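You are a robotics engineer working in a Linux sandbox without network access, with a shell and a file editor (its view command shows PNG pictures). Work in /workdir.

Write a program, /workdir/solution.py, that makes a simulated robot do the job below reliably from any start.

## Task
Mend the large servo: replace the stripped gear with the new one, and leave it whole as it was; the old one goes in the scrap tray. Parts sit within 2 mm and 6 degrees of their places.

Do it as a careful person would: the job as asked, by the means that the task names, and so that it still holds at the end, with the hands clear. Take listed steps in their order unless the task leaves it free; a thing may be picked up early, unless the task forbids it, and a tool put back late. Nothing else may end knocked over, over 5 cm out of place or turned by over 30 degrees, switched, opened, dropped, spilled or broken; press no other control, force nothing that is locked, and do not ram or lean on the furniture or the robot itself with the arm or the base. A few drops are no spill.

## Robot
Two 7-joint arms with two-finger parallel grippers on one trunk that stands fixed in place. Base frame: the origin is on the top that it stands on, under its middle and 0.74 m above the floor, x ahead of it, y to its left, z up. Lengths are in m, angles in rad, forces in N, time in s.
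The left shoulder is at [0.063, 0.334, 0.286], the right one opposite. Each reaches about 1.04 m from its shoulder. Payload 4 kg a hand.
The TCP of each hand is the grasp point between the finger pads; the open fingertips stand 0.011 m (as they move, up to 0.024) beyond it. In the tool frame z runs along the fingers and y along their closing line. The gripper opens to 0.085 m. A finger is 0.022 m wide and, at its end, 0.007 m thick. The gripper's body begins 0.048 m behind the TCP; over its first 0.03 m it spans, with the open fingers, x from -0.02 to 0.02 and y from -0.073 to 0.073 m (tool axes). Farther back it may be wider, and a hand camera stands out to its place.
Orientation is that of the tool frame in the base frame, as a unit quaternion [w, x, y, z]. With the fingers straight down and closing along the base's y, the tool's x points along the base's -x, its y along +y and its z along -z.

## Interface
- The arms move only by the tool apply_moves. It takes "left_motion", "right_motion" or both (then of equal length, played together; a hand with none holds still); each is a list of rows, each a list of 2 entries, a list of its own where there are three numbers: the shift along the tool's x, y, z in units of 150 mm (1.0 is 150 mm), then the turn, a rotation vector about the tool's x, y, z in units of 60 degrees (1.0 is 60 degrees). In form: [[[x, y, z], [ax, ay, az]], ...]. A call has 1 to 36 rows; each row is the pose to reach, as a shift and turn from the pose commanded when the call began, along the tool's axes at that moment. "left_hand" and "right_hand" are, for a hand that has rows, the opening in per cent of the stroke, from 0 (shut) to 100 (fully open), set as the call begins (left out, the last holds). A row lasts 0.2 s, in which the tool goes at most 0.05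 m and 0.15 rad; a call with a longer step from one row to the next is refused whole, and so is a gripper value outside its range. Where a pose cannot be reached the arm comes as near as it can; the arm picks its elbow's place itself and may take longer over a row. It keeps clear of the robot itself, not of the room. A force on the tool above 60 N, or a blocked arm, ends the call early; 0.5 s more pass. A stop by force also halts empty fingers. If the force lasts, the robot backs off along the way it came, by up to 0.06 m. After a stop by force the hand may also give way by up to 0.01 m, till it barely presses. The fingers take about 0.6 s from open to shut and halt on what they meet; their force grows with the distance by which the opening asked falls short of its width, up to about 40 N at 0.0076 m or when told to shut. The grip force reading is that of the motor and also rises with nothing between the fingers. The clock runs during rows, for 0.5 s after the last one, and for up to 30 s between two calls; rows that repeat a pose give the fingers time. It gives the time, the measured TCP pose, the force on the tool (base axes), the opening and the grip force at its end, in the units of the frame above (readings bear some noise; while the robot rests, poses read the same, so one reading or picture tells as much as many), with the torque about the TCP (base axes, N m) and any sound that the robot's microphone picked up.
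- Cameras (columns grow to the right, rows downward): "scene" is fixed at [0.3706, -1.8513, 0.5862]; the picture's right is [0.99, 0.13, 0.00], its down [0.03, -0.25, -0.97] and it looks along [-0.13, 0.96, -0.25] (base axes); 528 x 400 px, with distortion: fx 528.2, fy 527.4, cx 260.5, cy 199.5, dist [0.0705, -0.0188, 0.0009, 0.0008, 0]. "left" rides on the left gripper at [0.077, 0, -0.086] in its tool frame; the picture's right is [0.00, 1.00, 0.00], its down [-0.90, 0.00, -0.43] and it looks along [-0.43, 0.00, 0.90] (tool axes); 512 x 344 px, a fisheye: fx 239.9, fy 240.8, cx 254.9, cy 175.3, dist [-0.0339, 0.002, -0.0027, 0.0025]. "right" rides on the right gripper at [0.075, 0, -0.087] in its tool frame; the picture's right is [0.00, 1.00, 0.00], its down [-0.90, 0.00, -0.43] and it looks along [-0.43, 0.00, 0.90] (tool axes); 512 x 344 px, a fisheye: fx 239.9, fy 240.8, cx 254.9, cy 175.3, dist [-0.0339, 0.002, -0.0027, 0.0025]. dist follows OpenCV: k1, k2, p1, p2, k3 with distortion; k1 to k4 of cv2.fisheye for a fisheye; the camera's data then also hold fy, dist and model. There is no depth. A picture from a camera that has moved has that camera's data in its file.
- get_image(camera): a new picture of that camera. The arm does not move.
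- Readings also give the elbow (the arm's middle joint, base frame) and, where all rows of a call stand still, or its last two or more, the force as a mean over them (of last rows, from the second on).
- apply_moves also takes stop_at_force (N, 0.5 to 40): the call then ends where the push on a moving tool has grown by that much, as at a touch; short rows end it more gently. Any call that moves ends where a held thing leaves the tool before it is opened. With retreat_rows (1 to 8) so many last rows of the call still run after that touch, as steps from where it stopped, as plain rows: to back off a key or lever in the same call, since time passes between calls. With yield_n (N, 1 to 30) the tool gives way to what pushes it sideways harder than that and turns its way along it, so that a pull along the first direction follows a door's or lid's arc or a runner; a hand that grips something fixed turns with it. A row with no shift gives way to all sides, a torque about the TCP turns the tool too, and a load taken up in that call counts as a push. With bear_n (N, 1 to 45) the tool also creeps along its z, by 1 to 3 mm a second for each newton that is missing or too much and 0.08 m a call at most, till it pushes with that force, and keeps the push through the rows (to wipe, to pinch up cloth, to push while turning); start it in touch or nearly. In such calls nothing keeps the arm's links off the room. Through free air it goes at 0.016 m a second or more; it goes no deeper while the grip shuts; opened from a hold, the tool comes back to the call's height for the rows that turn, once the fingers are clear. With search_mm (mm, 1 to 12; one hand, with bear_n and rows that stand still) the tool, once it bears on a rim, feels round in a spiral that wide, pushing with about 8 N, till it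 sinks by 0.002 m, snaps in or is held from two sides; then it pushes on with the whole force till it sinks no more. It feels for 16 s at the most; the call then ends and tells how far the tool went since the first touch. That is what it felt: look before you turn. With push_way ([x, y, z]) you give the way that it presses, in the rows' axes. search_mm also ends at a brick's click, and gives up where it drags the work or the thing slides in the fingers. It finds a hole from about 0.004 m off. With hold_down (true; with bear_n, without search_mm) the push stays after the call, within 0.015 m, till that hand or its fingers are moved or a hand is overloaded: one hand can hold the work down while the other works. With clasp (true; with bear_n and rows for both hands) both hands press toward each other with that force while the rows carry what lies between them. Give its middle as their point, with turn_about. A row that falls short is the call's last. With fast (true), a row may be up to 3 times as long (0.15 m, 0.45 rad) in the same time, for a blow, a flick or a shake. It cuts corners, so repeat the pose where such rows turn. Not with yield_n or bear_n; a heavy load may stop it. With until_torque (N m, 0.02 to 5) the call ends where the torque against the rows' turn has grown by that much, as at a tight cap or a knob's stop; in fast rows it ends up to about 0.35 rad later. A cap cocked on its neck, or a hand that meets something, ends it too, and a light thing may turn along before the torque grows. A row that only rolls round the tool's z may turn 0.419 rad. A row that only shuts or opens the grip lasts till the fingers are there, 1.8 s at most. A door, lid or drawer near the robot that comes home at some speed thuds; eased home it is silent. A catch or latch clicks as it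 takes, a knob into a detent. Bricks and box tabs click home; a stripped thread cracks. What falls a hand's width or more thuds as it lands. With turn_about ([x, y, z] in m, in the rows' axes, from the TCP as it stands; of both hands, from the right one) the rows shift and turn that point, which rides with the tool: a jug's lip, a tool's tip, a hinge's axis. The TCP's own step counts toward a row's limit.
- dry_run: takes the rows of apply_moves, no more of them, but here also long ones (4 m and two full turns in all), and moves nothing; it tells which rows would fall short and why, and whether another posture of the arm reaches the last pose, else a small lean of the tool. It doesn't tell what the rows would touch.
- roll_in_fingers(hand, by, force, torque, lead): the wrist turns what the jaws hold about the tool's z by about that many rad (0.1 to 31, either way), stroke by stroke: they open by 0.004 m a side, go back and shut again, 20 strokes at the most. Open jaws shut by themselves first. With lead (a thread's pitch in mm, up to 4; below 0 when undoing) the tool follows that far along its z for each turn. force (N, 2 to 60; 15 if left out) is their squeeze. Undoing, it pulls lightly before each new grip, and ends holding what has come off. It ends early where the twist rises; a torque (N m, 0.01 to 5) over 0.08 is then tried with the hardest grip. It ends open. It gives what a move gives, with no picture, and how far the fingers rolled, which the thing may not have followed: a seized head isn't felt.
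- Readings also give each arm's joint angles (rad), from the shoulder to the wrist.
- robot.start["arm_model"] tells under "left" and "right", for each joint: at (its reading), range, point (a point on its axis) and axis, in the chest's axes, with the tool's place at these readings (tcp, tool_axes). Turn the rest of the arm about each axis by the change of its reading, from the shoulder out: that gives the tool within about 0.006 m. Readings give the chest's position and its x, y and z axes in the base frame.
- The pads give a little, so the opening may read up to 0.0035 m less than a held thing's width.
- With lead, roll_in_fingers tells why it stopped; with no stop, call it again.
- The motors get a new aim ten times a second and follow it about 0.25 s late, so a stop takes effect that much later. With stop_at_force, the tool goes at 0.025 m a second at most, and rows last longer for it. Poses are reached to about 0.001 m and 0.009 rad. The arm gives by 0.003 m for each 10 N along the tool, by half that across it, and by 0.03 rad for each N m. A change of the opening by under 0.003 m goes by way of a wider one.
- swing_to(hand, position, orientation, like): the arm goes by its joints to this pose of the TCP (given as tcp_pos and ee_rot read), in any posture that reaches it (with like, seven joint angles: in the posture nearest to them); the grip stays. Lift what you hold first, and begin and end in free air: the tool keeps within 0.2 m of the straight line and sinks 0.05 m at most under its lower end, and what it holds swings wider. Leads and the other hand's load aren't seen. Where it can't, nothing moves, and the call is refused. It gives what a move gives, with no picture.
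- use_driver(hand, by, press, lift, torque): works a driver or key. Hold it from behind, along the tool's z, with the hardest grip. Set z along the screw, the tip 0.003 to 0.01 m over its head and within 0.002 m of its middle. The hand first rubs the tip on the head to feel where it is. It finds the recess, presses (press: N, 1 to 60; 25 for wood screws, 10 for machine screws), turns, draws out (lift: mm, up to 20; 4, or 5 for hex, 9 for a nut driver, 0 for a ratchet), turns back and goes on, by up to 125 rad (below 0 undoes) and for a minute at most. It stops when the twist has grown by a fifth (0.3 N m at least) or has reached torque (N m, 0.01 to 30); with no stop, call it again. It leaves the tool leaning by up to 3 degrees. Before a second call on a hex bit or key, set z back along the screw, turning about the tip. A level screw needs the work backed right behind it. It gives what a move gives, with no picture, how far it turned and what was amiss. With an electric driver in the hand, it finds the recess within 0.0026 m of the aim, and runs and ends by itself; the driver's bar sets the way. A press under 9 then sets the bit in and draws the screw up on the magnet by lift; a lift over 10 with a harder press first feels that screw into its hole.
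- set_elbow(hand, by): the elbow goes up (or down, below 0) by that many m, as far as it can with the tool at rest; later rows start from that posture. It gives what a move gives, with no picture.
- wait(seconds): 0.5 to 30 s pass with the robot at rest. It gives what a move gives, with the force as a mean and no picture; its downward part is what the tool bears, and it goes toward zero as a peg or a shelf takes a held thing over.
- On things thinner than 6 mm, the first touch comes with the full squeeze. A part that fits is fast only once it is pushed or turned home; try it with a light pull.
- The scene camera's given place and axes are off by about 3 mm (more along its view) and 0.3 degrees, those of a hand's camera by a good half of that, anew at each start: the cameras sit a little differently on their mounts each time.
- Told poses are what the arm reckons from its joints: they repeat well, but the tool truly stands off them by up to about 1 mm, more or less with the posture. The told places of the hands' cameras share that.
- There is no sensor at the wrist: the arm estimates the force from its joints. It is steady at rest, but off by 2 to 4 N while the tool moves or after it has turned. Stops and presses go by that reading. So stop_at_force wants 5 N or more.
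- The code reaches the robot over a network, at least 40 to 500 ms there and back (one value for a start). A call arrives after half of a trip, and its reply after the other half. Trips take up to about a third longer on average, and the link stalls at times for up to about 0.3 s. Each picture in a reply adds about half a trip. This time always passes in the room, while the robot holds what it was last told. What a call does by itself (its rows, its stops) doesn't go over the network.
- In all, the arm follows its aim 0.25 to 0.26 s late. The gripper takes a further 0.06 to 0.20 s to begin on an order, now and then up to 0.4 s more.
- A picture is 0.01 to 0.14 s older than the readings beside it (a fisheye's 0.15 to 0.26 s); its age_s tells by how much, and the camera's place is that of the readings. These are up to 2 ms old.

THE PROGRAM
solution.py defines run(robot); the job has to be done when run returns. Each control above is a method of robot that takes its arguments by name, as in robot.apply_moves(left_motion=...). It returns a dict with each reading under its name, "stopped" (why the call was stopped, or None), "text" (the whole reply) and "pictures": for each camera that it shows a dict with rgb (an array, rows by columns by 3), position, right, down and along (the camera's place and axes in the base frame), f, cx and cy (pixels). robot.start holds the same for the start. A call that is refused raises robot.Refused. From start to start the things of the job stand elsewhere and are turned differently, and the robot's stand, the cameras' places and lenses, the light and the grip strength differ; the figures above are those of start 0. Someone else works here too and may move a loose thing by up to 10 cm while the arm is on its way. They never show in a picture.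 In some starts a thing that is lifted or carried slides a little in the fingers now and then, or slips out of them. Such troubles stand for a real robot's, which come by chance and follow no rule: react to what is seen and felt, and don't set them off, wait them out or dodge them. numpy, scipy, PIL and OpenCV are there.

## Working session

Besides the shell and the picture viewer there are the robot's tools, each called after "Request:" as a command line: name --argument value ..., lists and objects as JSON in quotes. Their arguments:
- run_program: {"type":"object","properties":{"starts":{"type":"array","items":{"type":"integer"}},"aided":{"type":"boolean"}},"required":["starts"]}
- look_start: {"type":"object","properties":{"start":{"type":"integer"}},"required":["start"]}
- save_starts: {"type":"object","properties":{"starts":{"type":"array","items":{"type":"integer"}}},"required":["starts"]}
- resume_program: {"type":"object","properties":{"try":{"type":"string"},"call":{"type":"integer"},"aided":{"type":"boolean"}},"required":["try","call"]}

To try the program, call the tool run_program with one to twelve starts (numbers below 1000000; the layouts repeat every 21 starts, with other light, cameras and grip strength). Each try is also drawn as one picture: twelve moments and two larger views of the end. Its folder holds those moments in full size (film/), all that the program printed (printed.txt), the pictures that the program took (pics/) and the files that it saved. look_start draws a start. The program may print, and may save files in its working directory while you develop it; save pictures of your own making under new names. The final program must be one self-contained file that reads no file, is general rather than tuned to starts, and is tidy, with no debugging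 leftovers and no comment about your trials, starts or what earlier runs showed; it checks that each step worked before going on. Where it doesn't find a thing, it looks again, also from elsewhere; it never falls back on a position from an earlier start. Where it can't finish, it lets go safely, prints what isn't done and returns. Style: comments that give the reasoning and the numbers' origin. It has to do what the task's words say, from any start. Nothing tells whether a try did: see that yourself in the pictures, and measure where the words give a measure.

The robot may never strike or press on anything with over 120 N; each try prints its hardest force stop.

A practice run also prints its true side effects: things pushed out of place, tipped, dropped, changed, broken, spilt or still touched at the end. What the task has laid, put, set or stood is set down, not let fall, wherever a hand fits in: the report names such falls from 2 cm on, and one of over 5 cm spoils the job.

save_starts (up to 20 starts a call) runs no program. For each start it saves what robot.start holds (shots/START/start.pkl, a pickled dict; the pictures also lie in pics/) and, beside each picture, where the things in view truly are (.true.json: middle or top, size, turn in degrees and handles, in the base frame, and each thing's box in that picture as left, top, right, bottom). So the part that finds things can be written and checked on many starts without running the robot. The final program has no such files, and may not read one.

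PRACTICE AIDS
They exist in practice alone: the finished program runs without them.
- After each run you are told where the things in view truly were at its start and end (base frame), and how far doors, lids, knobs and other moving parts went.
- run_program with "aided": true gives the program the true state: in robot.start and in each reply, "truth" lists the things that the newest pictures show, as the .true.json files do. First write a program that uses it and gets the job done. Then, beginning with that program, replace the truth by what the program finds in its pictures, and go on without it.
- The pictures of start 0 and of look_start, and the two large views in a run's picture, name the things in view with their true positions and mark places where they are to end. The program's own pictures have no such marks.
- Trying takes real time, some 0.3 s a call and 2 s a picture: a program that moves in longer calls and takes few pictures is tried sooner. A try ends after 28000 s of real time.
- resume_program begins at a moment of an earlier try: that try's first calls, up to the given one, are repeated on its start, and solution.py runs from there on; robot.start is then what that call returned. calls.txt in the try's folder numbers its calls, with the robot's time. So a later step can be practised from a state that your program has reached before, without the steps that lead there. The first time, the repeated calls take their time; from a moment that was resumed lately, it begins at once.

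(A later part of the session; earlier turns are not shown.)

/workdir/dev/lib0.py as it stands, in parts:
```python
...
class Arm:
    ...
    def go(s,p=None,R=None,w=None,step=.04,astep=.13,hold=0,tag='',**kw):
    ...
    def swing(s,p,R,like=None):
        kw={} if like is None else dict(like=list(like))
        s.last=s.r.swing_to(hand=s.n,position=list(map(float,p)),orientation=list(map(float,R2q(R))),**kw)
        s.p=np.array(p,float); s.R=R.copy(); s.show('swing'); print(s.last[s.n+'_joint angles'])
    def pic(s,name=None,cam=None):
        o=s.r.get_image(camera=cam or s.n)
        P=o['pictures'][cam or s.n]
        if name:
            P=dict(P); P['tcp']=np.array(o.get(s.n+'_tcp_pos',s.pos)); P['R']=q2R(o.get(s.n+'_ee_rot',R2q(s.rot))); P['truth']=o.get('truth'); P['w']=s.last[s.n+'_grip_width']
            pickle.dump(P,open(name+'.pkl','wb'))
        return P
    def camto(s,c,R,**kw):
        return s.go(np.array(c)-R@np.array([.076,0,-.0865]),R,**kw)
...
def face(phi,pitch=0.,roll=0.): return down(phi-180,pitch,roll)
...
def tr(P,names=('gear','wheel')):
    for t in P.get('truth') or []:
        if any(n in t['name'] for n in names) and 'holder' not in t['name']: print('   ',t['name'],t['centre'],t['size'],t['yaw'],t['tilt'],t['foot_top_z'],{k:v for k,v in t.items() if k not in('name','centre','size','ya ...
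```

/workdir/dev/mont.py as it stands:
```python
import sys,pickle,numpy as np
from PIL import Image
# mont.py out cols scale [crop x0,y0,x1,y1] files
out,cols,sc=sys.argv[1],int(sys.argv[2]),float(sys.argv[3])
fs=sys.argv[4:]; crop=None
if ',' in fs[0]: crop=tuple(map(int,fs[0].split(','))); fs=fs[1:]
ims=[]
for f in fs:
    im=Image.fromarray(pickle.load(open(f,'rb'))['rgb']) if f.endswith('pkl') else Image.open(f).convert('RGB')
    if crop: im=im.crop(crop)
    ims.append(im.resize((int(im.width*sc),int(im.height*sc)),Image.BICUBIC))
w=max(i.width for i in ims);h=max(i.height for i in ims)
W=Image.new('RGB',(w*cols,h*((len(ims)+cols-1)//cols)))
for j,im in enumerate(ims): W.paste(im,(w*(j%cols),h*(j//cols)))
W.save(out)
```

Request:
run_program --starts '[14]' --aided true

```text
start 14: the program ran to its end; ended at 83 s after 50 calls; force stops 0; side effects: none; picture: runs/004_start14/film.png
truly, at the start (base frame, m): new gear middle [0.087, 0.057, 0.008], turned -173.0 degrees; gear cover middle [0.177, 0.03, 0.062], turned -90.0 degrees; drive wheel middle [0.177, 0.014, 0.086], turned -90.0 degrees; scrap top [0.091, -0.123, 0.004], turned -94.0 degrees; position card middle [0.466, -0.435, 0.124], turned -90.0 degrees; leaflet middle [0.472, 0.001, 0.133], turned -88.0 degrees; gear holder middle [0.188, 0.208, 0.011], turned -90.0 degrees; small dish middle [0.227, 0.42, 0.011], turned -90.0 degrees; trackball ball middle [0.182, -0.253, 0.025], turned -161.0 degrees; small dish middle [0.182, -0.253, 0.011], turned -64.0 degrees
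truly, at the end (base frame, m): new gear middle [0.087, 0.057, 0.008], turned -173.0 degrees; output gear middle [0.177, 0.014, 0.069], turned -90.0 degrees; gear cover middle [0.28, 0.03, 0.013], turned -90.0 degrees; drive wheel middle [0.279, -0.06, 0.008], turned -90.0 degrees; stripped gear middle [0.177, 0.033, 0.06], turned -90.0 degrees; scrap top [0.091, -0.123, 0.004], turned -94.0 degrees; scrap tray middle [0.091, -0.123, 0.012], turned -94.0 degrees; trackball ball middle [0.182, -0.253, 0.025], turned -161.0 degrees; small dish middle [0.182, -0.253, 0.011], turned -64.0 degrees; gear holder middle [0.188, 0.208, 0.011], turned -90.0 degrees; leaflet middle [0.472, 0.001, 0.133], turned -88.0 degrees; small dish middle [0.227, 0.42, 0.011], turned -90.0 degrees; puzzle piece middle [0.217, 0.518, 0.009], turned 179.0 degrees; puzzle piece middle [0.217, 0.615, 0.009], turned -88.0 degrees; puzzle piece middle [0.077, 0.518, 0.009], turned -1.0 degrees; puzzle piece middle [0.077, 0.421, 0.009], turned -177.0 degrees
 60.0 cmd [0.177 0.03  0.142] pos [0.178  0.0298 0.1423] dR [ 0.08  0.24 -0.  ] F [-2.3, 1.0, -1.1] M [0.04, -0.46, -0.17] w 0.036 gf 39.6 stop None []
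    new gear [0.087, 0.057, 0.008] [0.025, 0.023, 0.016] -173.0 0 [0.0, 0.016] {}
    gear cover [0.178, 0.03, 0.122] [0.068, 0.036, 0.026] -90.0 0 [0.109, 0.135] {}
    drive wheel [0.279, -0.06, 0.008] [0.028, 0.028, 0.015] -90.0 0 [0.0, 0.015] {}
 t 61.4 cmd [0.28  0.03  0.142] pos [0.2807 0.0301 0.142 ] dR [0.08 0.24 0.16] F [-2.3, -0.5, -0.3] M [0.11, -0.45, -0.12] w 0.036 gf 40.3 stop None []
 t 62.6 cmd [0.28  0.03  0.041] pos [0.2801 0.0299 0.0409] dR [0.08 0.24 0.16] F [-2.0, 1.0, -0.4] M [-0.22, -0.25, 0.04] w 0.036 gf 39.1 stop None []
touch t 64.6 cmd [0.28  0.03  0.027] pos [0.2803 0.03   0.0335] dR [ 0.08  0.24 -0.  ] F [1.2, -0.1, 0.3] M [0.06, 0.33, -0.05] w 0.036 gf 39.5 stop stopped in row 7 (right hand): the force on the tool changed by as much as was asked; the commanded pose now lies on the row's line, as far along as the tool got ["stopped in row 7 (right hand): the force on the tool changed by as much as was asked; the commanded pose now lies on the row's line, as far along as the tool got"]
 t 66.3 cmd [0.2803 0.03   0.0335] pos [0.2803 0.0301 0.0335] dR [0. 0. 0.] F [1.5, 0.3, -0.2] M [0.06, 0.43, -0.04] w 0.06 gf 0.0 stop None []
 t 67.9 cmd [0.28 0.03 0.14] pos [0.2794 0.0297 0.1401] dR [ 0.   -0.    0.16] F [0.1, -0.5, 0.9] M [0.15, 0.13, -0.13] w 0.06 gf 0.1 stop None []
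 t 71.8 cmd [0.177 0.03  0.12 ] pos [0.1766 0.0298 0.1203] dR [ 0.    0.   -0.23] F [1.0, 2.3, 1.1] M [-0.14, 0.22, -0.11] w 0.06 gf 0.1 stop None []
 t 75.6 cmd [0.177 0.03  0.12 ] pos [0.1768 0.0298 0.12  ] dR [-0.16 -0.16 -0.16] F [0.1, -0.7, 0.2] M [0.19, 0.14, -0.28] w 0.06 gf 0.0 stop None []
 t 79.4 cmd [0.177 0.03  0.12 ] pos [0.1764 0.0301 0.1202] dR [-0.11  0.    0.11] F [-1.4, -4.1, -0.7] M [0.79, -0.26, -0.2] w 0.06 gf 0.0 stop None []
 t 83.2 cmd [ 0.177 -0.046  0.12 ] pos [ 0.1767 -0.0464  0.1196] dR [0.08 0.08 0.16] F [-0.6, 1.0, -0.3] M [0.04, -0.07, -0.13] w 0.06 gf 0.1 stop None []
    new gear [0.087, 0.057, 0.008] [0.025, 0.023, 0.016] -173.0 0 [0.0, 0.016] {}
    output gear [0.177, 0.014, 0.069] [0.025, 0.024, 0.034] -90.0 0 [0.052, 0.086] {}
    gear cover [0.28, 0.03, 0.013] [0.068, 0.036, 0.026] -90.0 0 [0.0, 0.026] {}
    drive wheel [0.279, -0.06, 0.008] [0.028, 0.028, 0.015] -90.0 0 [0.0, 0.015] {}
    stripped gear [0.177, 0.033, 0.06] [0.025, 0.023, 0.016] -90.0 0 [0.052, 0.068] {}
```

```bash
cd /workdir; D=runs/004_start14; grep -E "^(pull|grip|touch|ik|\[)" $D/printed.txt | cut -c1-220; python3 dev/mont.py pics/a.png 3 2.6 156,80,356,260 $D/nocover_{0,90,180}.pkl $D/nowheel_{0,90,180}.pkl;python3 dev/mont.py pics/b.png 3 1.1 $D/{wheel_grip,wheel_held,cover_grip,cover_held,nocover_top,nowheel_top}.pkl
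```

```text
ik [-0.47 -0.1   0.    1.82 -0.    1.43  1.52] 1.2045438479364773e-06
[-0.454, -0.105, 0.012, 1.817, 0.003, 1.428, 1.513]
ik [ 1.24  0.26  0.    1.93 -0.    0.95  0.33] 3.668184981689161e-07
[1.18, 0.265, -0.073, 1.927, 0.023, 0.955, 0.312]
grip t 15.8 cmd [0.177 0.014 0.107] pos [0.1769 0.0141 0.1071] dR [ 0.08  0.08 -0.  ] F [4.2, 3.0, 2.3] M [-0.66, 0.87, 0.08] w 0.028 gf 39.8 stop None []
pull t 17.2 cmd [0.177 0.014 0.109] pos [0.1772 0.014  0.109 ] dR [ 0.08  0.08 -0.  ] F [3.7, 2.7, 0.7] M [-0.45, 0.69, 0.04] w 0.028 gf 39.3 stop None []
pull t 18.5 cmd [0.177 0.014 0.111] pos [0.177  0.0141 0.1109] dR [ 0.08  0.08 -0.  ] F [3.0, 2.9, 0.8] M [-0.62, 0.53, 0.14] w 0.028 gf 39.5 stop None []
pull t 19.7 cmd [0.177 0.014 0.113] pos [0.1772 0.0138 0.1124] dR [ 0.08  0.08 -0.  ] F [2.1, 2.9, -0.1] M [-0.58, 0.42, 0.22] w 0.028 gf 39.7 stop None []
pull t 21.0 cmd [0.177 0.014 0.115] pos [0.1772 0.014  0.1155] dR [ 0.24  0.08 -0.  ] F [2.5, 2.9, 1.1] M [-0.59, 0.64, 0.06] w 0.028 gf 39.3 stop None ['heard: pop']
touch t 28.3 cmd [ 0.28  -0.06   0.023] pos [ 0.28  -0.06   0.029] dR [-0.08 -0.24 -0.  ] F [0.3, -0.8, 0.6] M [0.13, 0.01, -0.01] w 0.028 gf 40.1 stop stopped in row 7 (right hand): the force on the tool changed by as m
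grip t 51.6 cmd [0.177 0.03  0.082] pos [0.1773 0.0298 0.0826] dR [ 0.08  0.24 -0.  ] F [-2.0, 0.4, 0.3] M [-0.05, -0.36, -0.1] w 0.036 gf 39.9 stop None []
pull t 53.0 cmd [0.177 0.03  0.084] pos [0.1773 0.0298 0.0826] dR [ 0.08  0.24 -0.  ] F [-1.6, 1.4, -6.0] M [-0.03, -0.35, -0.1] w 0.036 gf 40.0 stop None []
pull t 54.3 cmd [0.177 0.03  0.086] pos [0.1774 0.0297 0.0867] dR [ 0.08  0.24 -0.  ] F [-1.8, 0.1, 0.6] M [0.01, -0.28, -0.05] w 0.036 gf 39.7 stop None ['heard: pop']
pull t 55.5 cmd [0.177 0.03  0.088] pos [0.1773 0.0295 0.0885] dR [ 0.08  0.24 -0.  ] F [-1.6, -0.2, 0.1] M [0.08, -0.23, -0.03] w 0.036 gf 39.7 stop None []
pull t 56.7 cmd [0.177 0.03  0.09 ] pos [0.1774 0.0296 0.0905] dR [ 0.08  0.24 -0.  ] F [-1.7, 0.4, -0.4] M [0.02, -0.23, -0.18] w 0.036 gf 39.5 stop None []
touch t 64.6 cmd [0.28  0.03  0.027] pos [0.2803 0.03   0.0335] dR [ 0.08  0.24 -0.  ] F [1.2, -0.1, 0.3] M [0.06, 0.33, -0.05] w 0.036 gf 39.5 stop stopped in row 7 (right hand): the force on the tool changed by as much
```

View /workdir/pics/a.png

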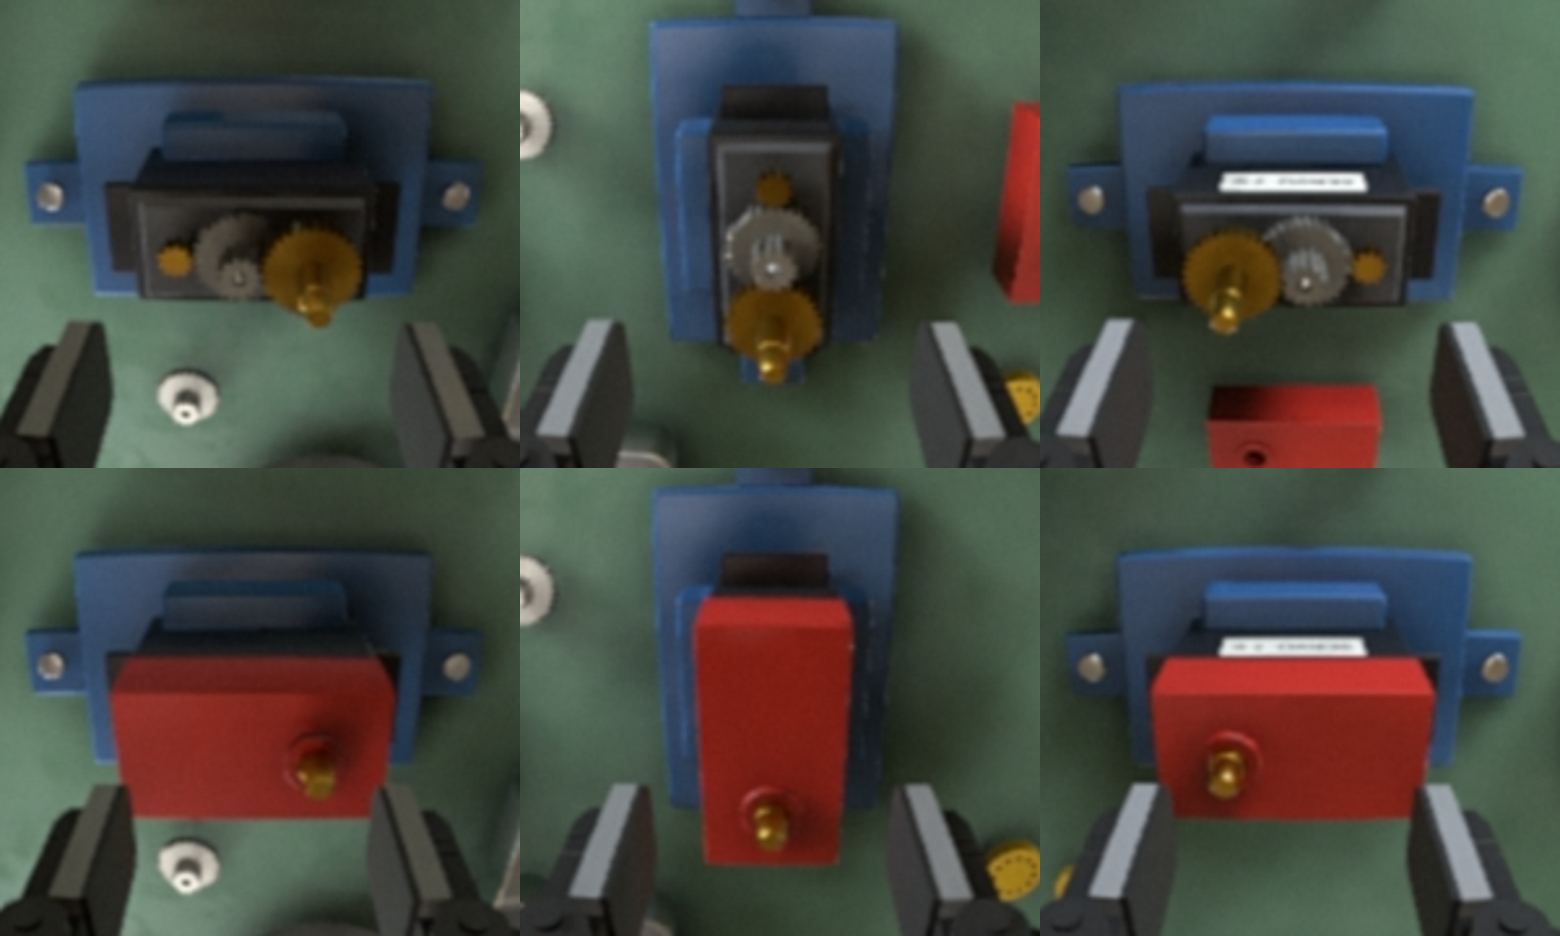

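View /workdir/pics/b.png

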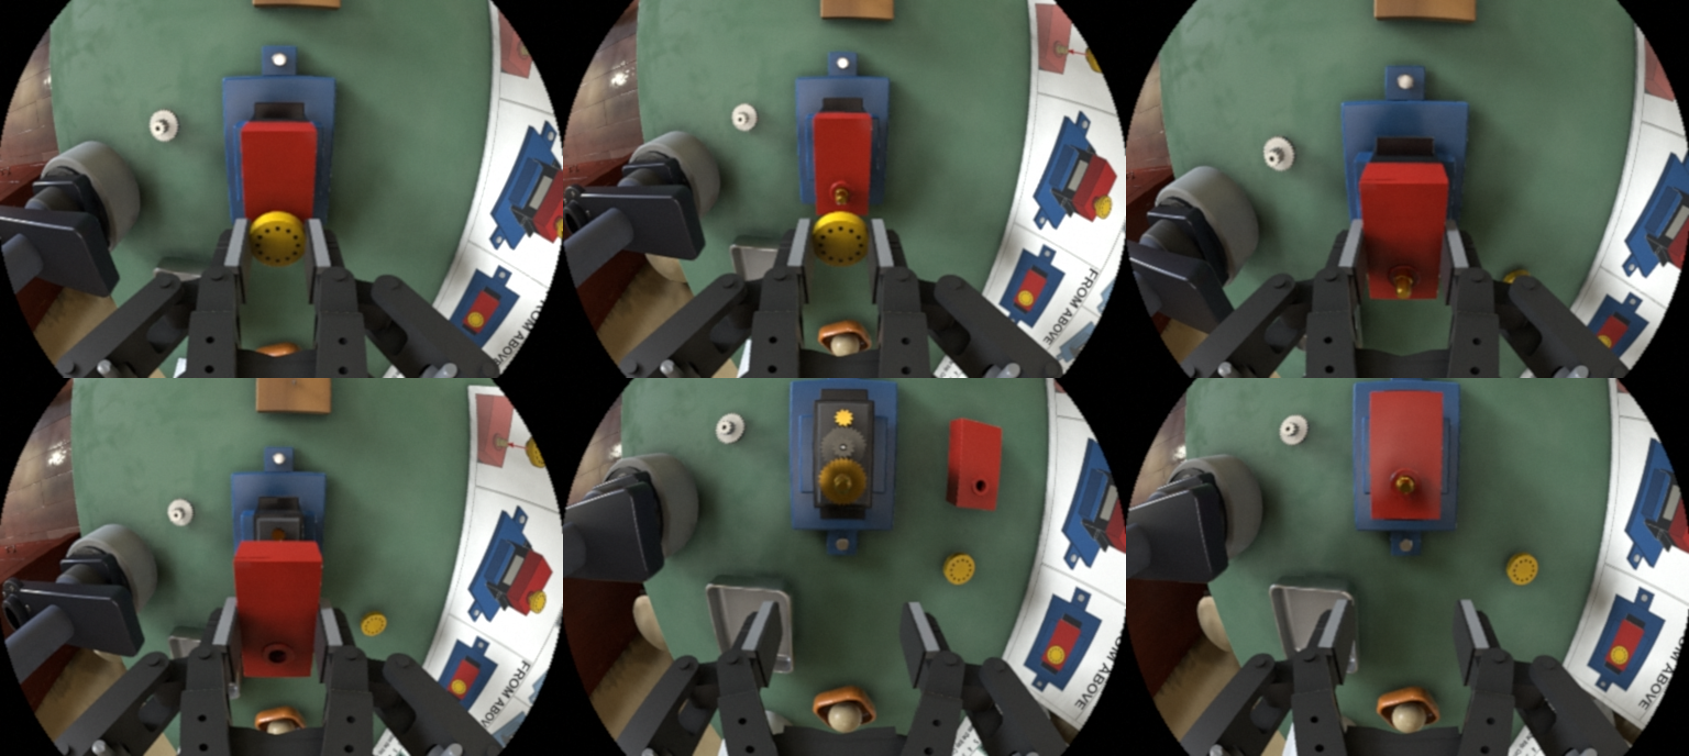

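```bash
cd /workdir; cat > dev/e3.py <<'E'
def run(robot):
    A=Arm(robot,'right'); B=Arm(robot,'left')
    R=face(90)
    def views(n,c,z):
        for ph in (0,90,180):
            A.go([c[0],c[1],z],face(ph),hold=2); P=A.pic(f'{n}_{ph}')
        A.camto([c[0],c[1],z+.0865],R,hold=2); P=A.pic(f'{n}_top'); tr(P)
    def take(n,x,y,z,w,lift):
        A.go([x,y,.15],R,w=w); A.go([x,y,z],hold=2); A.go(w=0,hold=4,tag='grip'); A.pic(n+'_grip')
        for k in range(1,3): A.go([x,y,z+.002*k],hold=2,tag='pull')
        A.go([x,y,z+lift],step=.005,hold=2); tr(A.pic(n+'_held'))
    def put(x,y,z,w):
        A.go([x,y,A.p[2]]); A.go([x,y,z+.008]); A.go([x,y,z-.006],stop_at_force=6,step=.002,tag='touch'); A.go(w=w,hold=3); A.go([x,y,.14],hold=2); tr(A.pic())
    def side(al):
        al=np.radians(al); z=np.array([0,-np.cos(al),np.sin(al)]); x=np.array([-1.,0,0]); return np.c_[x,np.cross(z,x),z]
    S=np.array([.22,-.08,.33])
    def inspect(n):
        A.go([A.p[0],A.p[1],.15]); A.go([S[0],S[1]-.03,.2]); A.go(S+[0,0,.03],hold=2); A.pic(n+'_own')
        for al in (0,25):
            Rb=side(al); B.camto(S-Rb[:,2]*.07,Rb,hold=2); B.pic(f'{n}_side{al}')
        B.camto(S-side(0)[:,2]*.1,side(0))
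        A.go([S[0],S[1]-.03,.15])
    Rb=side(0)
    B.swing([.3,.2,.35],Rb); B.camto(S-side(0)[:,2]*.1+[0,.15,0],side(0))
    def away(): B.camto(S-side(0)[:,2]*.1+[0,.25,0],side(0))
    away()
    take('out',.177,.014,.097,.03,.05); inspect('out'); away()
    put(.28,.11,.045,.04)
    views('noout',(.177,.03),.1)
    take('old',.177,.033,.084,.035,.05); inspect('old'); away()
    put(.091,-.123,.036,.035)
    views('bare',(.177,.03),.1)
    take('wheel',.28,-.06,.029,.05,.04); inspect('wheel'); away(); put(.28,-.06,.029,.05)
    take('cover',.28,.03,.033,.06,.06); inspect('cover'); away();  put(.28,.03,.033,.06)
E
cat dev/lib0.py dev/e3.py > solution.py
```

```text
(no output)
```

Request:
resume_program --try "runs/004_start14" --call 50 --aided true

```text
start 14: the program ran to its end; ended at 256 s after 119 calls; force stops 2, the hardest at 67 N; side effects: none; picture: runs/005_start14/film.png
truly, at the start (base frame, m): new gear middle [0.087, 0.057, 0.008], turned -173.0 degrees; gear cover middle [0.177, 0.03, 0.062], turned -90.0 degrees; drive wheel middle [0.177, 0.014, 0.086], turned -90.0 degrees; scrap top [0.091, -0.123, 0.004], turned -94.0 degrees; position card middle [0.466, -0.435, 0.124], turned -90.0 degrees; leaflet middle [0.472, 0.001, 0.133], turned -88.0 degrees; gear holder middle [0.188, 0.208, 0.011], turned -90.0 degrees; small dish middle [0.227, 0.42, 0.011], turned -90.0 degrees; trackball ball middle [0.182, -0.253, 0.025], turned -161.0 degrees; small dish middle [0.182, -0.253, 0.011], turned -64.0 degrees
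truly, at the end (base frame, m): new gear middle [0.087, 0.057, 0.008], turned -173.0 degrees; output gear middle [0.286, 0.12, 0.017], turned -90.0 degrees; gear cover middle [0.299, 0.027, 0.013], turned -82.0 degrees; drive wheel middle [0.362, -0.052, 0.008], turned -108.0 degrees; stripped gear middle [0.092, -0.121, 0.012], turned -90.0 degrees; scrap top [0.091, -0.123, 0.004], turned -94.0 degrees; leaflet middle [0.472, 0.001, 0.133], turned -88.0 degrees; gear holder middle [0.188, 0.208, 0.011], turned -90.0 degrees; scrap tray middle [0.091, -0.123, 0.012], turned -94.0 degrees; trackball ball middle [0.182, -0.253, 0.025], turned -161.0 degrees; small dish middle [0.182, -0.253, 0.011], turned -64.0 degrees; small dish middle [0.227, 0.42, 0.011], turned -90.0 degrees
 N']
 t 242.9 cmd [ 0.296 -0.095  0.337] pos [ 0.2868 -0.0279  0.3545] dR [22.8   0.28 -3.24] F [6.9, 17.1, 1.5] M [-0.9, 0.67, 0.03] w 0.0864 gf 2.6 stop None ['left hand out of reach, approached as far as the arm can: row 1 (row 1: the arm would meet the other arm; short by 0.016 m and 0.087 rad)', 'stops so far: 5, the hardest at 67 N']
 t 243.9 cmd [ 0.296  -0.0665  0.33  ] pos [ 0.2868 -0.0281  0.3544] dR [-2.35  0.97 -2.76] F [7.7, 17.2, 0.5] M [-0.91, 0.59, -0.09] w 0.0864 gf 3.2 stop None ['left hand out of reach, approached as far as the arm can: row 1 (row 1: the arm would meet the other arm; short by 0.023 m and 0.035 rad)', 'stops so far: 5, the hardest at 67 N']
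 t 244.8 cmd [ 0.22 -0.11  0.15] pos [ 0.2277 -0.0974  0.2448] dR [ 0.37 -0.15 -0.49] F [-6.4, -11.9, -1.3] M [1.72, -0.88, -0.43] w 0.0 gf 0.0 stop None ['right hand out of reach, approached as far as the arm can: row 1 (row 1: the arm would meet the other arm; short by 0.033 m and 0.0 rad)', 'stops so far: 5, the hardest at 67 N']
 t 246.8 cmd [0.296  0.1835 0.33  ] pos [0.2924 0.1773 0.3324] dR [ 0.97 -0.57 -0.41] F [-0.3, -0.4, -2.9] M [-0.43, 0.12, 0.09] w 0.0851 gf 0.0 stop None ['stops so far: 5, the hardest at 67 N']
 t 248.2 cmd [0.28   0.03   0.2448] pos [0.2805 0.0327 0.2362] dR [-3.41  1.89  0.25] F [0.6, -0.3, -1.4] M [-0.06, 0.2, -0.14] w 0.0 gf 0.0 stop None ['stops so far: 5, the hardest at 67 N']
 t 250.0 cmd [0.28  0.03  0.041] pos [0.2778 0.0231 0.0493] dR [-3.26  1.23  0.24] F [1.7, -5.4, 36.2] M [-0.14, 0.02, -0.03] w 0.0003 gf 7.4 stop None ['stops so far: 5, the hardest at 67 N']
touch t 251.2 cmd [0.28  0.03  0.027] pos [0.2764 0.0235 0.0498] dR [-3.49  1.48  0.22] F [0.4, -0.5, 5.4] M [-0.12, 0.03, 0.14] w 0.0 gf 0.0 stop stopped in row 3 (right hand): the force on the tool changed by as much as was asked; the commanded pose now lies on the row's line, as far along as the tool got ['stops so far: 5, the hardest at 67 N', "stopped in row 3 (right hand): the force on the tool changed by as much as was asked; the commanded pose now lies on the row's line, as far along as the tool got"]
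 t 254.1 cmd [0.2764 0.0235 0.0498] pos [0.2763 0.0238 0.0502] dR [ 0.09 -0.21  0.19] F [0.1, 0.5, -0.3] M [-0.06, -0.04, -0.2] w 0.0608 gf 0.1 stop None ['stops so far: 5, the hardest at 67 N']
 t 255.8 cmd [0.28 0.03 0.14] pos [0.279  0.0288 0.1394] dR [ 0.09 -0.05  0.17] F [-0.1, 0.5, -0.1] M [-0.21, 0.06, -0.03] w 0.0608 gf 0.2 stop None ['stops so far: 5, the hardest at 67 N']
```

```bash
cd /workdir; D=runs/005_start14; grep -nE "^(pull|grip|touch|    )|stop [^N]|reach|heard" $D/printed.txt | cut -c1-260 | head -48; python3 dev/mont.py pics/a.png 3 2.6 156,100,356,280 $D/noout_{0,90,180}.pkl $D/bare_{0,90,180}.pkl;python3 dev/mont.py pics/b.png 3 1.1 $D/{out_held,out_side0,out_side25,old_held,old_side0,old_side25}.pkl
```

```text
7:grip t 102.9 cmd [0.177 0.014 0.097] pos [0.1771 0.0142 0.0972] dR [ 0.08  0.08 -0.16] F [1.6, -1.3, 0.2] M [0.27, 0.26, -0.07] w 0.0083 gf 39.7 stop None []
8:pull t 104.3 cmd [0.177 0.014 0.099] pos [0.177  0.0141 0.0991] dR [ 0.08  0.08 -0.16] F [1.2, -1.4, -1.0] M [0.42, 0.1, -0.1] w 0.0083 gf 39.8 stop None []
9:pull t 105.6 cmd [0.177 0.014 0.101] pos [0.1771 0.0141 0.1008] dR [ 0.08  0.08 -0.16] F [0.9, -1.3, -0.8] M [0.28, 0.12, -0.02] w 0.0083 gf 39.8 stop None []
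11:    new gear [0.087, 0.057, 0.008] [0.025, 0.023, 0.016] -173.0 0 [0.0, 0.016] {}
12:    output gear [0.177, 0.014, 0.119] [0.025, 0.024, 0.034] -90.0 0 [0.102, 0.136] {}
13:    gear cover [0.28, 0.03, 0.013] [0.068, 0.036, 0.026] -90.0 0 [0.0, 0.026] {}
14:    drive wheel [0.279, -0.06, 0.008] [0.028, 0.028, 0.015] -90.0 0 [0.0, 0.015] {}
15:    stripped gear [0.177, 0.033, 0.06] [0.025, 0.023, 0.016] -90.0 0 [0.052, 0.068] {}
19: t 116.0 cmd [ 0.296  -0.0965  0.33  ] pos [0.2978 0.0435 0.3301] dR [ 0.08  0.08 -0.4 ] F [0.9, 2.9, -1.5] M [-0.21, 0.32, -0.05] w 0.0851 gf 0.0 stop None ['left hand out of reach, approached as far as the arm can: row 5 (row 5: joint 3, 4 at its end (1 i
20: t 117.0 cmd [ 0.296 -0.095  0.337] pos [0.2979 0.0407 0.3307] dR [24.6  -0.07 -0.32] F [-0.7, 3.1, -1.4] M [-0.1, 0.22, 0.2] w 0.0851 gf 0.1 stop None ['left hand out of reach, approached as far as the arm can: row 1 (row 1: joint 3, 4 at its end (1 is at 
25: t 126.1 cmd [0.28  0.11  0.053] pos [0.2852 0.118  0.0808] dR [ 1.7  -0.08 -0.65] F [1.7, 1.6, -0.1] M [0.14, 0.32, 0.0] w 0.0083 gf 39.4 stop stopped in row 3 (left hand): the arm was blocked (hand on the other arm); the commanded pose is now the measured
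26:touch t 127.7 cmd [0.28  0.11  0.039] pos [0.2861 0.1191 0.0803] dR [ 0.08  0.09 -0.32] F [-0.2, -1.1, -0.9] M [0.16, -0.16, 0.06] w 0.0083 gf 39.1 stop stopped in row 5 (right hand): the force on the tool changed by as much as was asked (hand on the other 
33:    new gear [0.087, 0.057, 0.008] [0.025, 0.023, 0.016] -173.0 0 [0.0, 0.016] {}
34:    output gear [0.286, 0.12, 0.017] [0.025, 0.024, 0.034] -90.0 0 [0.0, 0.034] {}
35:    gear cover [0.28, 0.03, 0.013] [0.068, 0.036, 0.026] -90.0 0 [0.0, 0.026] {}
36:    drive wheel [0.279, -0.06, 0.008] [0.028, 0.028, 0.015] -90.0 0 [0.0, 0.015] {}
37:    stripped gear [0.177, 0.033, 0.06] [0.025, 0.023, 0.016] -90.0 0 [0.052, 0.068] {}
40:grip t 150.9 cmd [0.177 0.033 0.084] pos [0.1772 0.0323 0.0847] dR [-0.24  0.41  0.16] F [0.8, -1.1, -1.3] M [0.15, -0.08, 0.1] w 0.0099 gf 39.7 stop None ['stops so far: 1']
41:pull t 152.4 cmd [0.177 0.033 0.086] pos [0.1771 0.0326 0.0867] dR [-0.24  0.41  0.16] F [0.5, -0.6, -1.5] M [0.14, -0.12, 0.03] w 0.0099 gf 39.4 stop None ['stops so far: 1']
42:pull t 153.6 cmd [0.177 0.033 0.088] pos [0.1772 0.0327 0.0889] dR [-0.24  0.41  0.16] F [0.4, -1.1, -1.4] M [0.12, -0.03, 0.07] w 0.0099 gf 39.7 stop None ['stops so far: 1']
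44:    new gear [0.087, 0.057, 0.008] [0.025, 0.023, 0.016] -173.0 0 [0.0, 0.016] {}
45:    output gear [0.286, 0.12, 0.017] [0.025, 0.024, 0.034] -90.0 0 [0.0, 0.034] {}
46:    gear cover [0.28, 0.03, 0.013] [0.068, 0.036, 0.026] -90.0 0 [0.0, 0.026] {}
47:    drive wheel [0.279, -0.06, 0.008] [0.028, 0.028, 0.015] -90.0 0 [0.0, 0.015] {}
48:    stripped gear [0.177, 0.033, 0.11] [0.025, 0.023, 0.016] -90.0 0 [0.102, 0.118] {}
56: t 172.6 cmd [0.296  0.1835 0.33  ] pos [0.2989 0.0046 0.3307] dR [ 0.32  0.32 -0.32] F [-0.5, 1.1, -2.6] M [-0.48, 0.24, 0.25] w 0.0851 gf 0.0 stop None ['left hand out of reach, approached as far as the arm can: row 3 (row 3: joint 1, 3, 4 at its end (1 i
58: t 175.7 cmd [ 0.091 -0.123  0.044] pos [ 0.0917 -0.1236  0.0883] dR [-0.32 -0.    0.16] F [0.0, 0.1, 0.2] M [-0.06, -0.15, 0.0] w 0.0099 gf 39.9 stop None ['right hand out of reach, approached as far as the arm can: row 2 (row 2: joint 4 at its end (1 is a
59:touch t 178.5 cmd [ 0.091 -0.123  0.03 ] pos [ 0.0922 -0.1212  0.0702] dR [-0.16  0.16 -0.  ] F [1.2, 0.7, 0.5] M [0.0, 0.16, 0.11] w 0.0099 gf 40.0 stop None ['right hand out of reach, approached as far as the arm can: row 11 (row 11: joint 4 at its end (1
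66:    new gear [0.087, 0.057, 0.008] [0.025, 0.023, 0.016] -173.0 0 [0.0, 0.016] {}
67:    output gear [0.286, 0.12, 0.017] [0.025, 0.024, 0.034] -90.0 0 [0.0, 0.034] {}
68:    gear cover [0.28, 0.03, 0.013] [0.068, 0.036, 0.026] -90.0 0 [0.0, 0.026] {}
69:    drive wheel [0.279, -0.06, 0.008] [0.028, 0.028, 0.015] -90.0 0 [0.0, 0.015] {}
70:    stripped gear [0.092, -0.121, 0.012] [0.025, 0.023, 0.016] -90.0 0 [0.004, 0.02] {}
73:grip t 202.3 cmd [ 0.28  -0.06   0.029] pos [ 0.2791 -0.0607  0.0284] dR [-0.16 -0.    0.16] F [0.6, -0.8, -1.1] M [0.24, 0.15, 0.02] w 0.028 gf 39.8 stop None ['stops so far: 1']
74:pull t 203.8 cmd [ 0.28  -0.06   0.031] pos [ 0.2799 -0.0604  0.03  ] dR [-0.16 -0.    0.16] F [1.1, -0.5, -2.1] M [0.13, 0.2, 0.0] w 0.028 gf 39.5 stop None ['stops so far: 1']
75:pull t 205.0 cmd [ 0.28  -0.06   0.033] pos [ 0.2796 -0.0607  0.0325] dR [-0.16 -0.    0.16] F [2.0, -0.6, -2.4] M [0.06, 0.32, 0.02] w 0.028 gf 40.4 stop None ['stops so far: 1']
77:    new gear [0.087, 0.057, 0.008] [0.025, 0.023, 0.016] -173.0 0 [0.0, 0.016] {}
78:    output gear [0.286, 0.12, 0.017] [0.025, 0.024, 0.034] -90.0 0 [0.0, 0.034] {}
79:    gear cover [0.28, 0.03, 0.013] [0.068, 0.036, 0.026] -90.0 0 [0.0, 0.026] {}
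80:    drive wheel [0.279, -0.059, 0.048] [0.028, 0.028, 0.015] -90.0 1 [0.04, 0.056] {}
81:    stripped gear [0.092, -0.121, 0.012] [0.025, 0.023, 0.016] -90.0 0 [0.004, 0.02] {}
89: t 222.2 cmd [0.296  0.1835 0.33  ] pos [0.2987 0.0042 0.3303] dR [-0.   -0.32 -0.49] F [0.2, 0.8, -0.1] M [-0.1, 0.3, 0.19] w 0.0851 gf 0.0 stop None ['left hand out of reach, approached as far as the arm can: row 3 (row 3: joint 1, 3, 4 at its end (1 is a
91: t 224.6 cmd [ 0.28  -0.06   0.037] pos [ 0.2822 -0.0517  0.0785] dR [ 0.97 -0.32 -0.  ] F [1.0, -1.7, 2.4] M [0.45, 0.19, 0.01] w 0.028 gf 39.9 stop stopped in row 3 (left hand): the arm was blocked (hand on the other arm); the commanded pose is now the me
92:touch t 226.1 cmd [ 0.28  -0.06   0.023] pos [ 0.282  -0.052   0.0768] dR [-0.24  0.08  0.  ] F [1.0, -1.7, -0.1] M [0.25, 0.17, -0.05] w 0.028 gf 39.7 stop stopped in row 4 (right hand): the force on the tool changed by as much as was asked (hand on the ot
95: t 230.9 cmd [0.28 0.03 0.15] pos [ 0.2878 -0.0422  0.1308] dR [-2.03 -1.05 -0.41] F [-3.7, -41.8, -34.8] M [1.77, 0.02, -0.03] w 0.06 gf 0.1 stop None ['right hand out of reach, approached as far as the arm can: row 2 (row 2: the arm would meet the other a
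96: t 231.7 cmd [0.28  0.03  0.033] pos [ 0.2878 -0.0421  0.1308] dR [0. 0. 0.] F [-3.8, -42.0, -34.6] M [1.87, 0.02, -0.09] w 0.06 gf 0.0 stop None ['right hand out of reach, approached as far as the arm can: row 1 (row 1: the arm would meet the other arm; sh
97:grip t 233.9 cmd [ 0.2878 -0.0421  0.1308] pos [ 0.2877 -0.042   0.1308] dR [-0.08  0.08 -0.08] F [-3.3, -41.9, -34.1] M [2.01, 0.24, -0.06] w 0.0 gf 32.3 stop None ['stops so far: 2']
98:pull t 235.0 cmd [0.28  0.03  0.035] pos [ 0.2874 -0.0422  0.1311] dR [0.   0.16 0.08] F [-2.2, -41.3, -34.7] M [1.98, 0.33, -0.02] w 0.0 gf 32.0 stop None ['right hand out of reach, approached as far as the arm can: row 1 (row 1: the arm would meet the oth
```

View /workdir/pics/a.png

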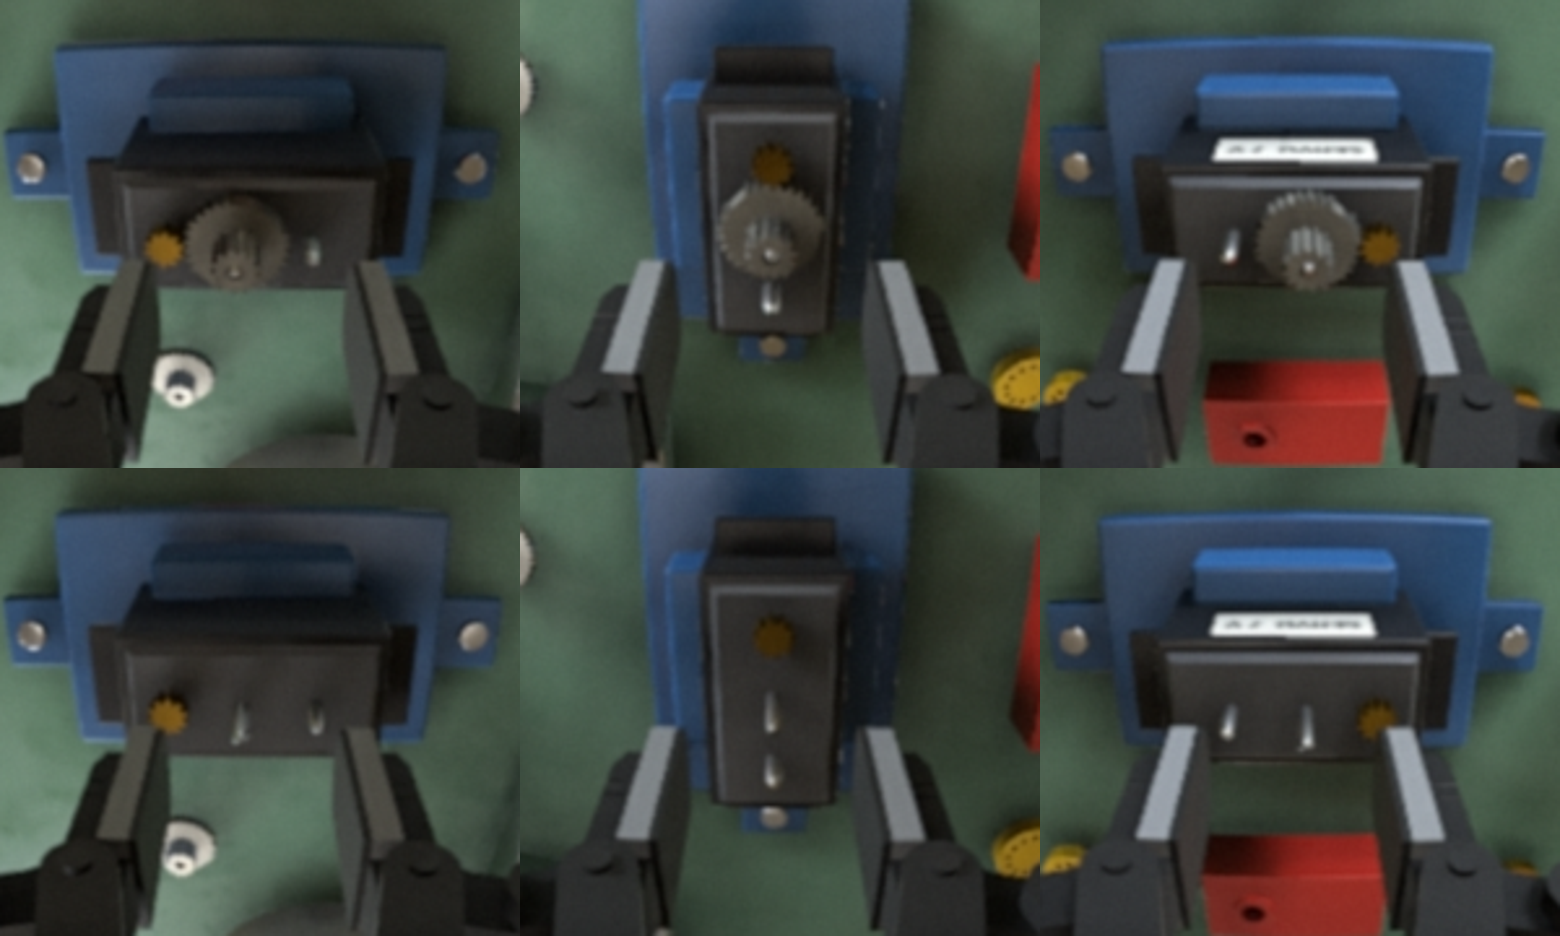

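View /workdir/pics/b.png

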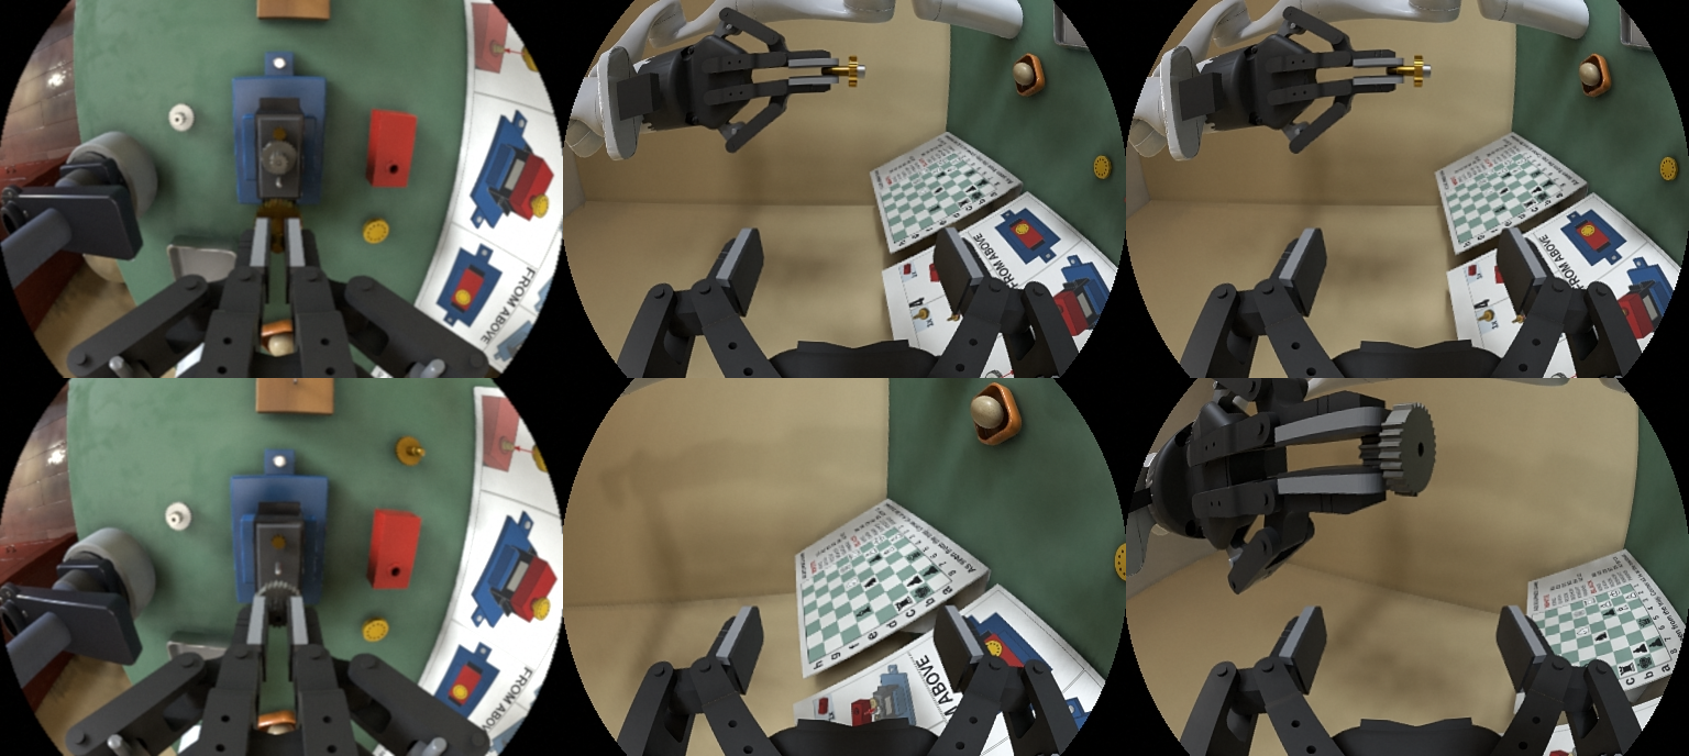

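```bash
cd /workdir; D=runs/005_start14; cat > dev/cam.py <<'E'
import numpy as np, cv2, pickle
def axes(P): return np.array([P['right'],P['down'],P['along']],float)
def project(P,X):
    X=np.asarray(X,float); c=(X-P['position'])@axes(P).T; k=P['dist']
    if P['model']=='fisheye':
        r=np.hypot(c[...,0],c[...,1])+1e-12; t=np.arctan2(r,c[...,2]); t2=t*t
        s=t*(1+t2*(k[0]+t2*(k[1]+t2*(k[2]+t2*k[3]))))/r
        x,y=c[...,0]*s,c[...,1]*s
    else:
        a,b=c[...,0]/c[...,2],c[...,1]/c[...,2]; r2=a*a+b*b; g=1+r2*(k[0]+r2*(k[1]+r2*k[4]))
        x=a*g+2*k[2]*a*b+k[3]*(r2+2*a*a); y=b*g+k[2]*(r2+2*b*b)+2*k[3]*a*b
    return np.stack([P['f']*x+P['cx'],P['fy']*y+P['cy']],-1)
def rays(P,uv):
    uv=np.asarray(uv,float); x=(uv[...,0]-P['cx'])/P['f']; y=(uv[...,1]-P['cy'])/P['fy']; k=P['dist']
    d=np.hypot(x,y)+1e-12; t=d.copy()
    for _ in range(8):
        t2=t*t; t=d/(1+t2*(k[0]+t2*(k[1]+t2*(k[2]+t2*k[3]))))
    return np.stack([x/d*np.sin(t),y/d*np.sin(t),np.cos(t)],-1)@axes(P)
def onz(P,uv,z):
    d=rays(P,uv); return P['position']+d*((z-P['position'][2])/d[...,2])[...,None]
def ortho(P,c,z,hw,hh,res):
    # columns: +x, rows: -y
    xs=c[0]+np.arange(-hw,hw,res); ys=c[1]-np.arange(-hh,hh,res)
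    X,Y=np.meshgrid(xs,ys); uv=project(P,np.stack([X,Y,np.full_like(X,z)],-1)).astype(np.float32)
    return cv2.remap(P['rgb'],uv[...,0],uv[...,1],cv2.INTER_CUBIC)
def facing(P,c,hw,res):
    c=np.array(c,float); d=c-P['position']; d/=np.linalg.norm(d); r=np.cross(d,[0,0,1]); r/=np.linalg.norm(r); dn=np.cross(d,r)
    a=np.arange(-hw,hw,res); A,B=np.meshgrid(a,a); uv=project(P,c+A[...,None]*r+B[...,None]*dn).astype(np.float32)
    return cv2.remap(P['rgb'],uv[...,0],uv[...,1],cv2.INTER_CUBIC)
def ticks(im,res,step=.005):
    im=im.copy(); h,w=im.shape[:2]; n=step/res
    for i in range(-40,41):
        for j in range(-40,41):
            cv2.circle(im,(int(round(w/2+i*n)),int(round(h/2+j*n))),2 if i==0 and j==0 else 1,(0,255,255) if i and j else (255,0,255),-1)
    return im
def load(f): return pickle.load(open(f,'rb'))
def save(f,ims,cols):
    h=max(i.shape[0] for i in ims); w=max(i.shape[1] for i in ims)
    W=np.zeros((h*((len(ims)+cols-1)//cols),w*cols,3),np.uint8)
    for j,i in enumerate(ims):
        if i.ndim==2: i=np.repeat(i[...,None],3,2)
        W[h*(j//cols):h*(j//cols)+i.shape[0],w*(j%cols):w*(j%cols)+i.shape[1]]=i
    cv2.imwrite(f,W[...,::-1])
E
cat > /tmp/v.py <<'E'
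import sys; sys.path.insert(0,'dev')
from cam import *
D='runs/005_start14/'
ims=[]
for n in ('out_side0','old_side25','wheel_side0','wheel_side25'):
    P=load(D+n+'.pkl'); print(P['position']); ims.append(ticks(facing(P,[.22,-.08,.33],.025,.0001),.0001))
P=load(D+'noout_top.pkl'); ims.append(ticks(np.clip(ortho(P,[.177,.033],.058,.025,.025,.0001)*1.7,0,255).astype(np.uint8),.0001))
P=load(D+'noout_90.pkl'); ims.append(ticks(np.clip(ortho(P,[.177,.033],.058,.025,.025,.0001)*1.7,0,255).astype(np.uint8),.0001))
save('pics/a.png',ims,3)
E
python3 /tmp/v.py
```

```text
[0.2234 0.1309 0.3302]
[ 0.2214 -0.0163  0.3006]
[ 0.2205 -0.0095  0.3308]
[ 0.2206 -0.0167  0.3001]
```

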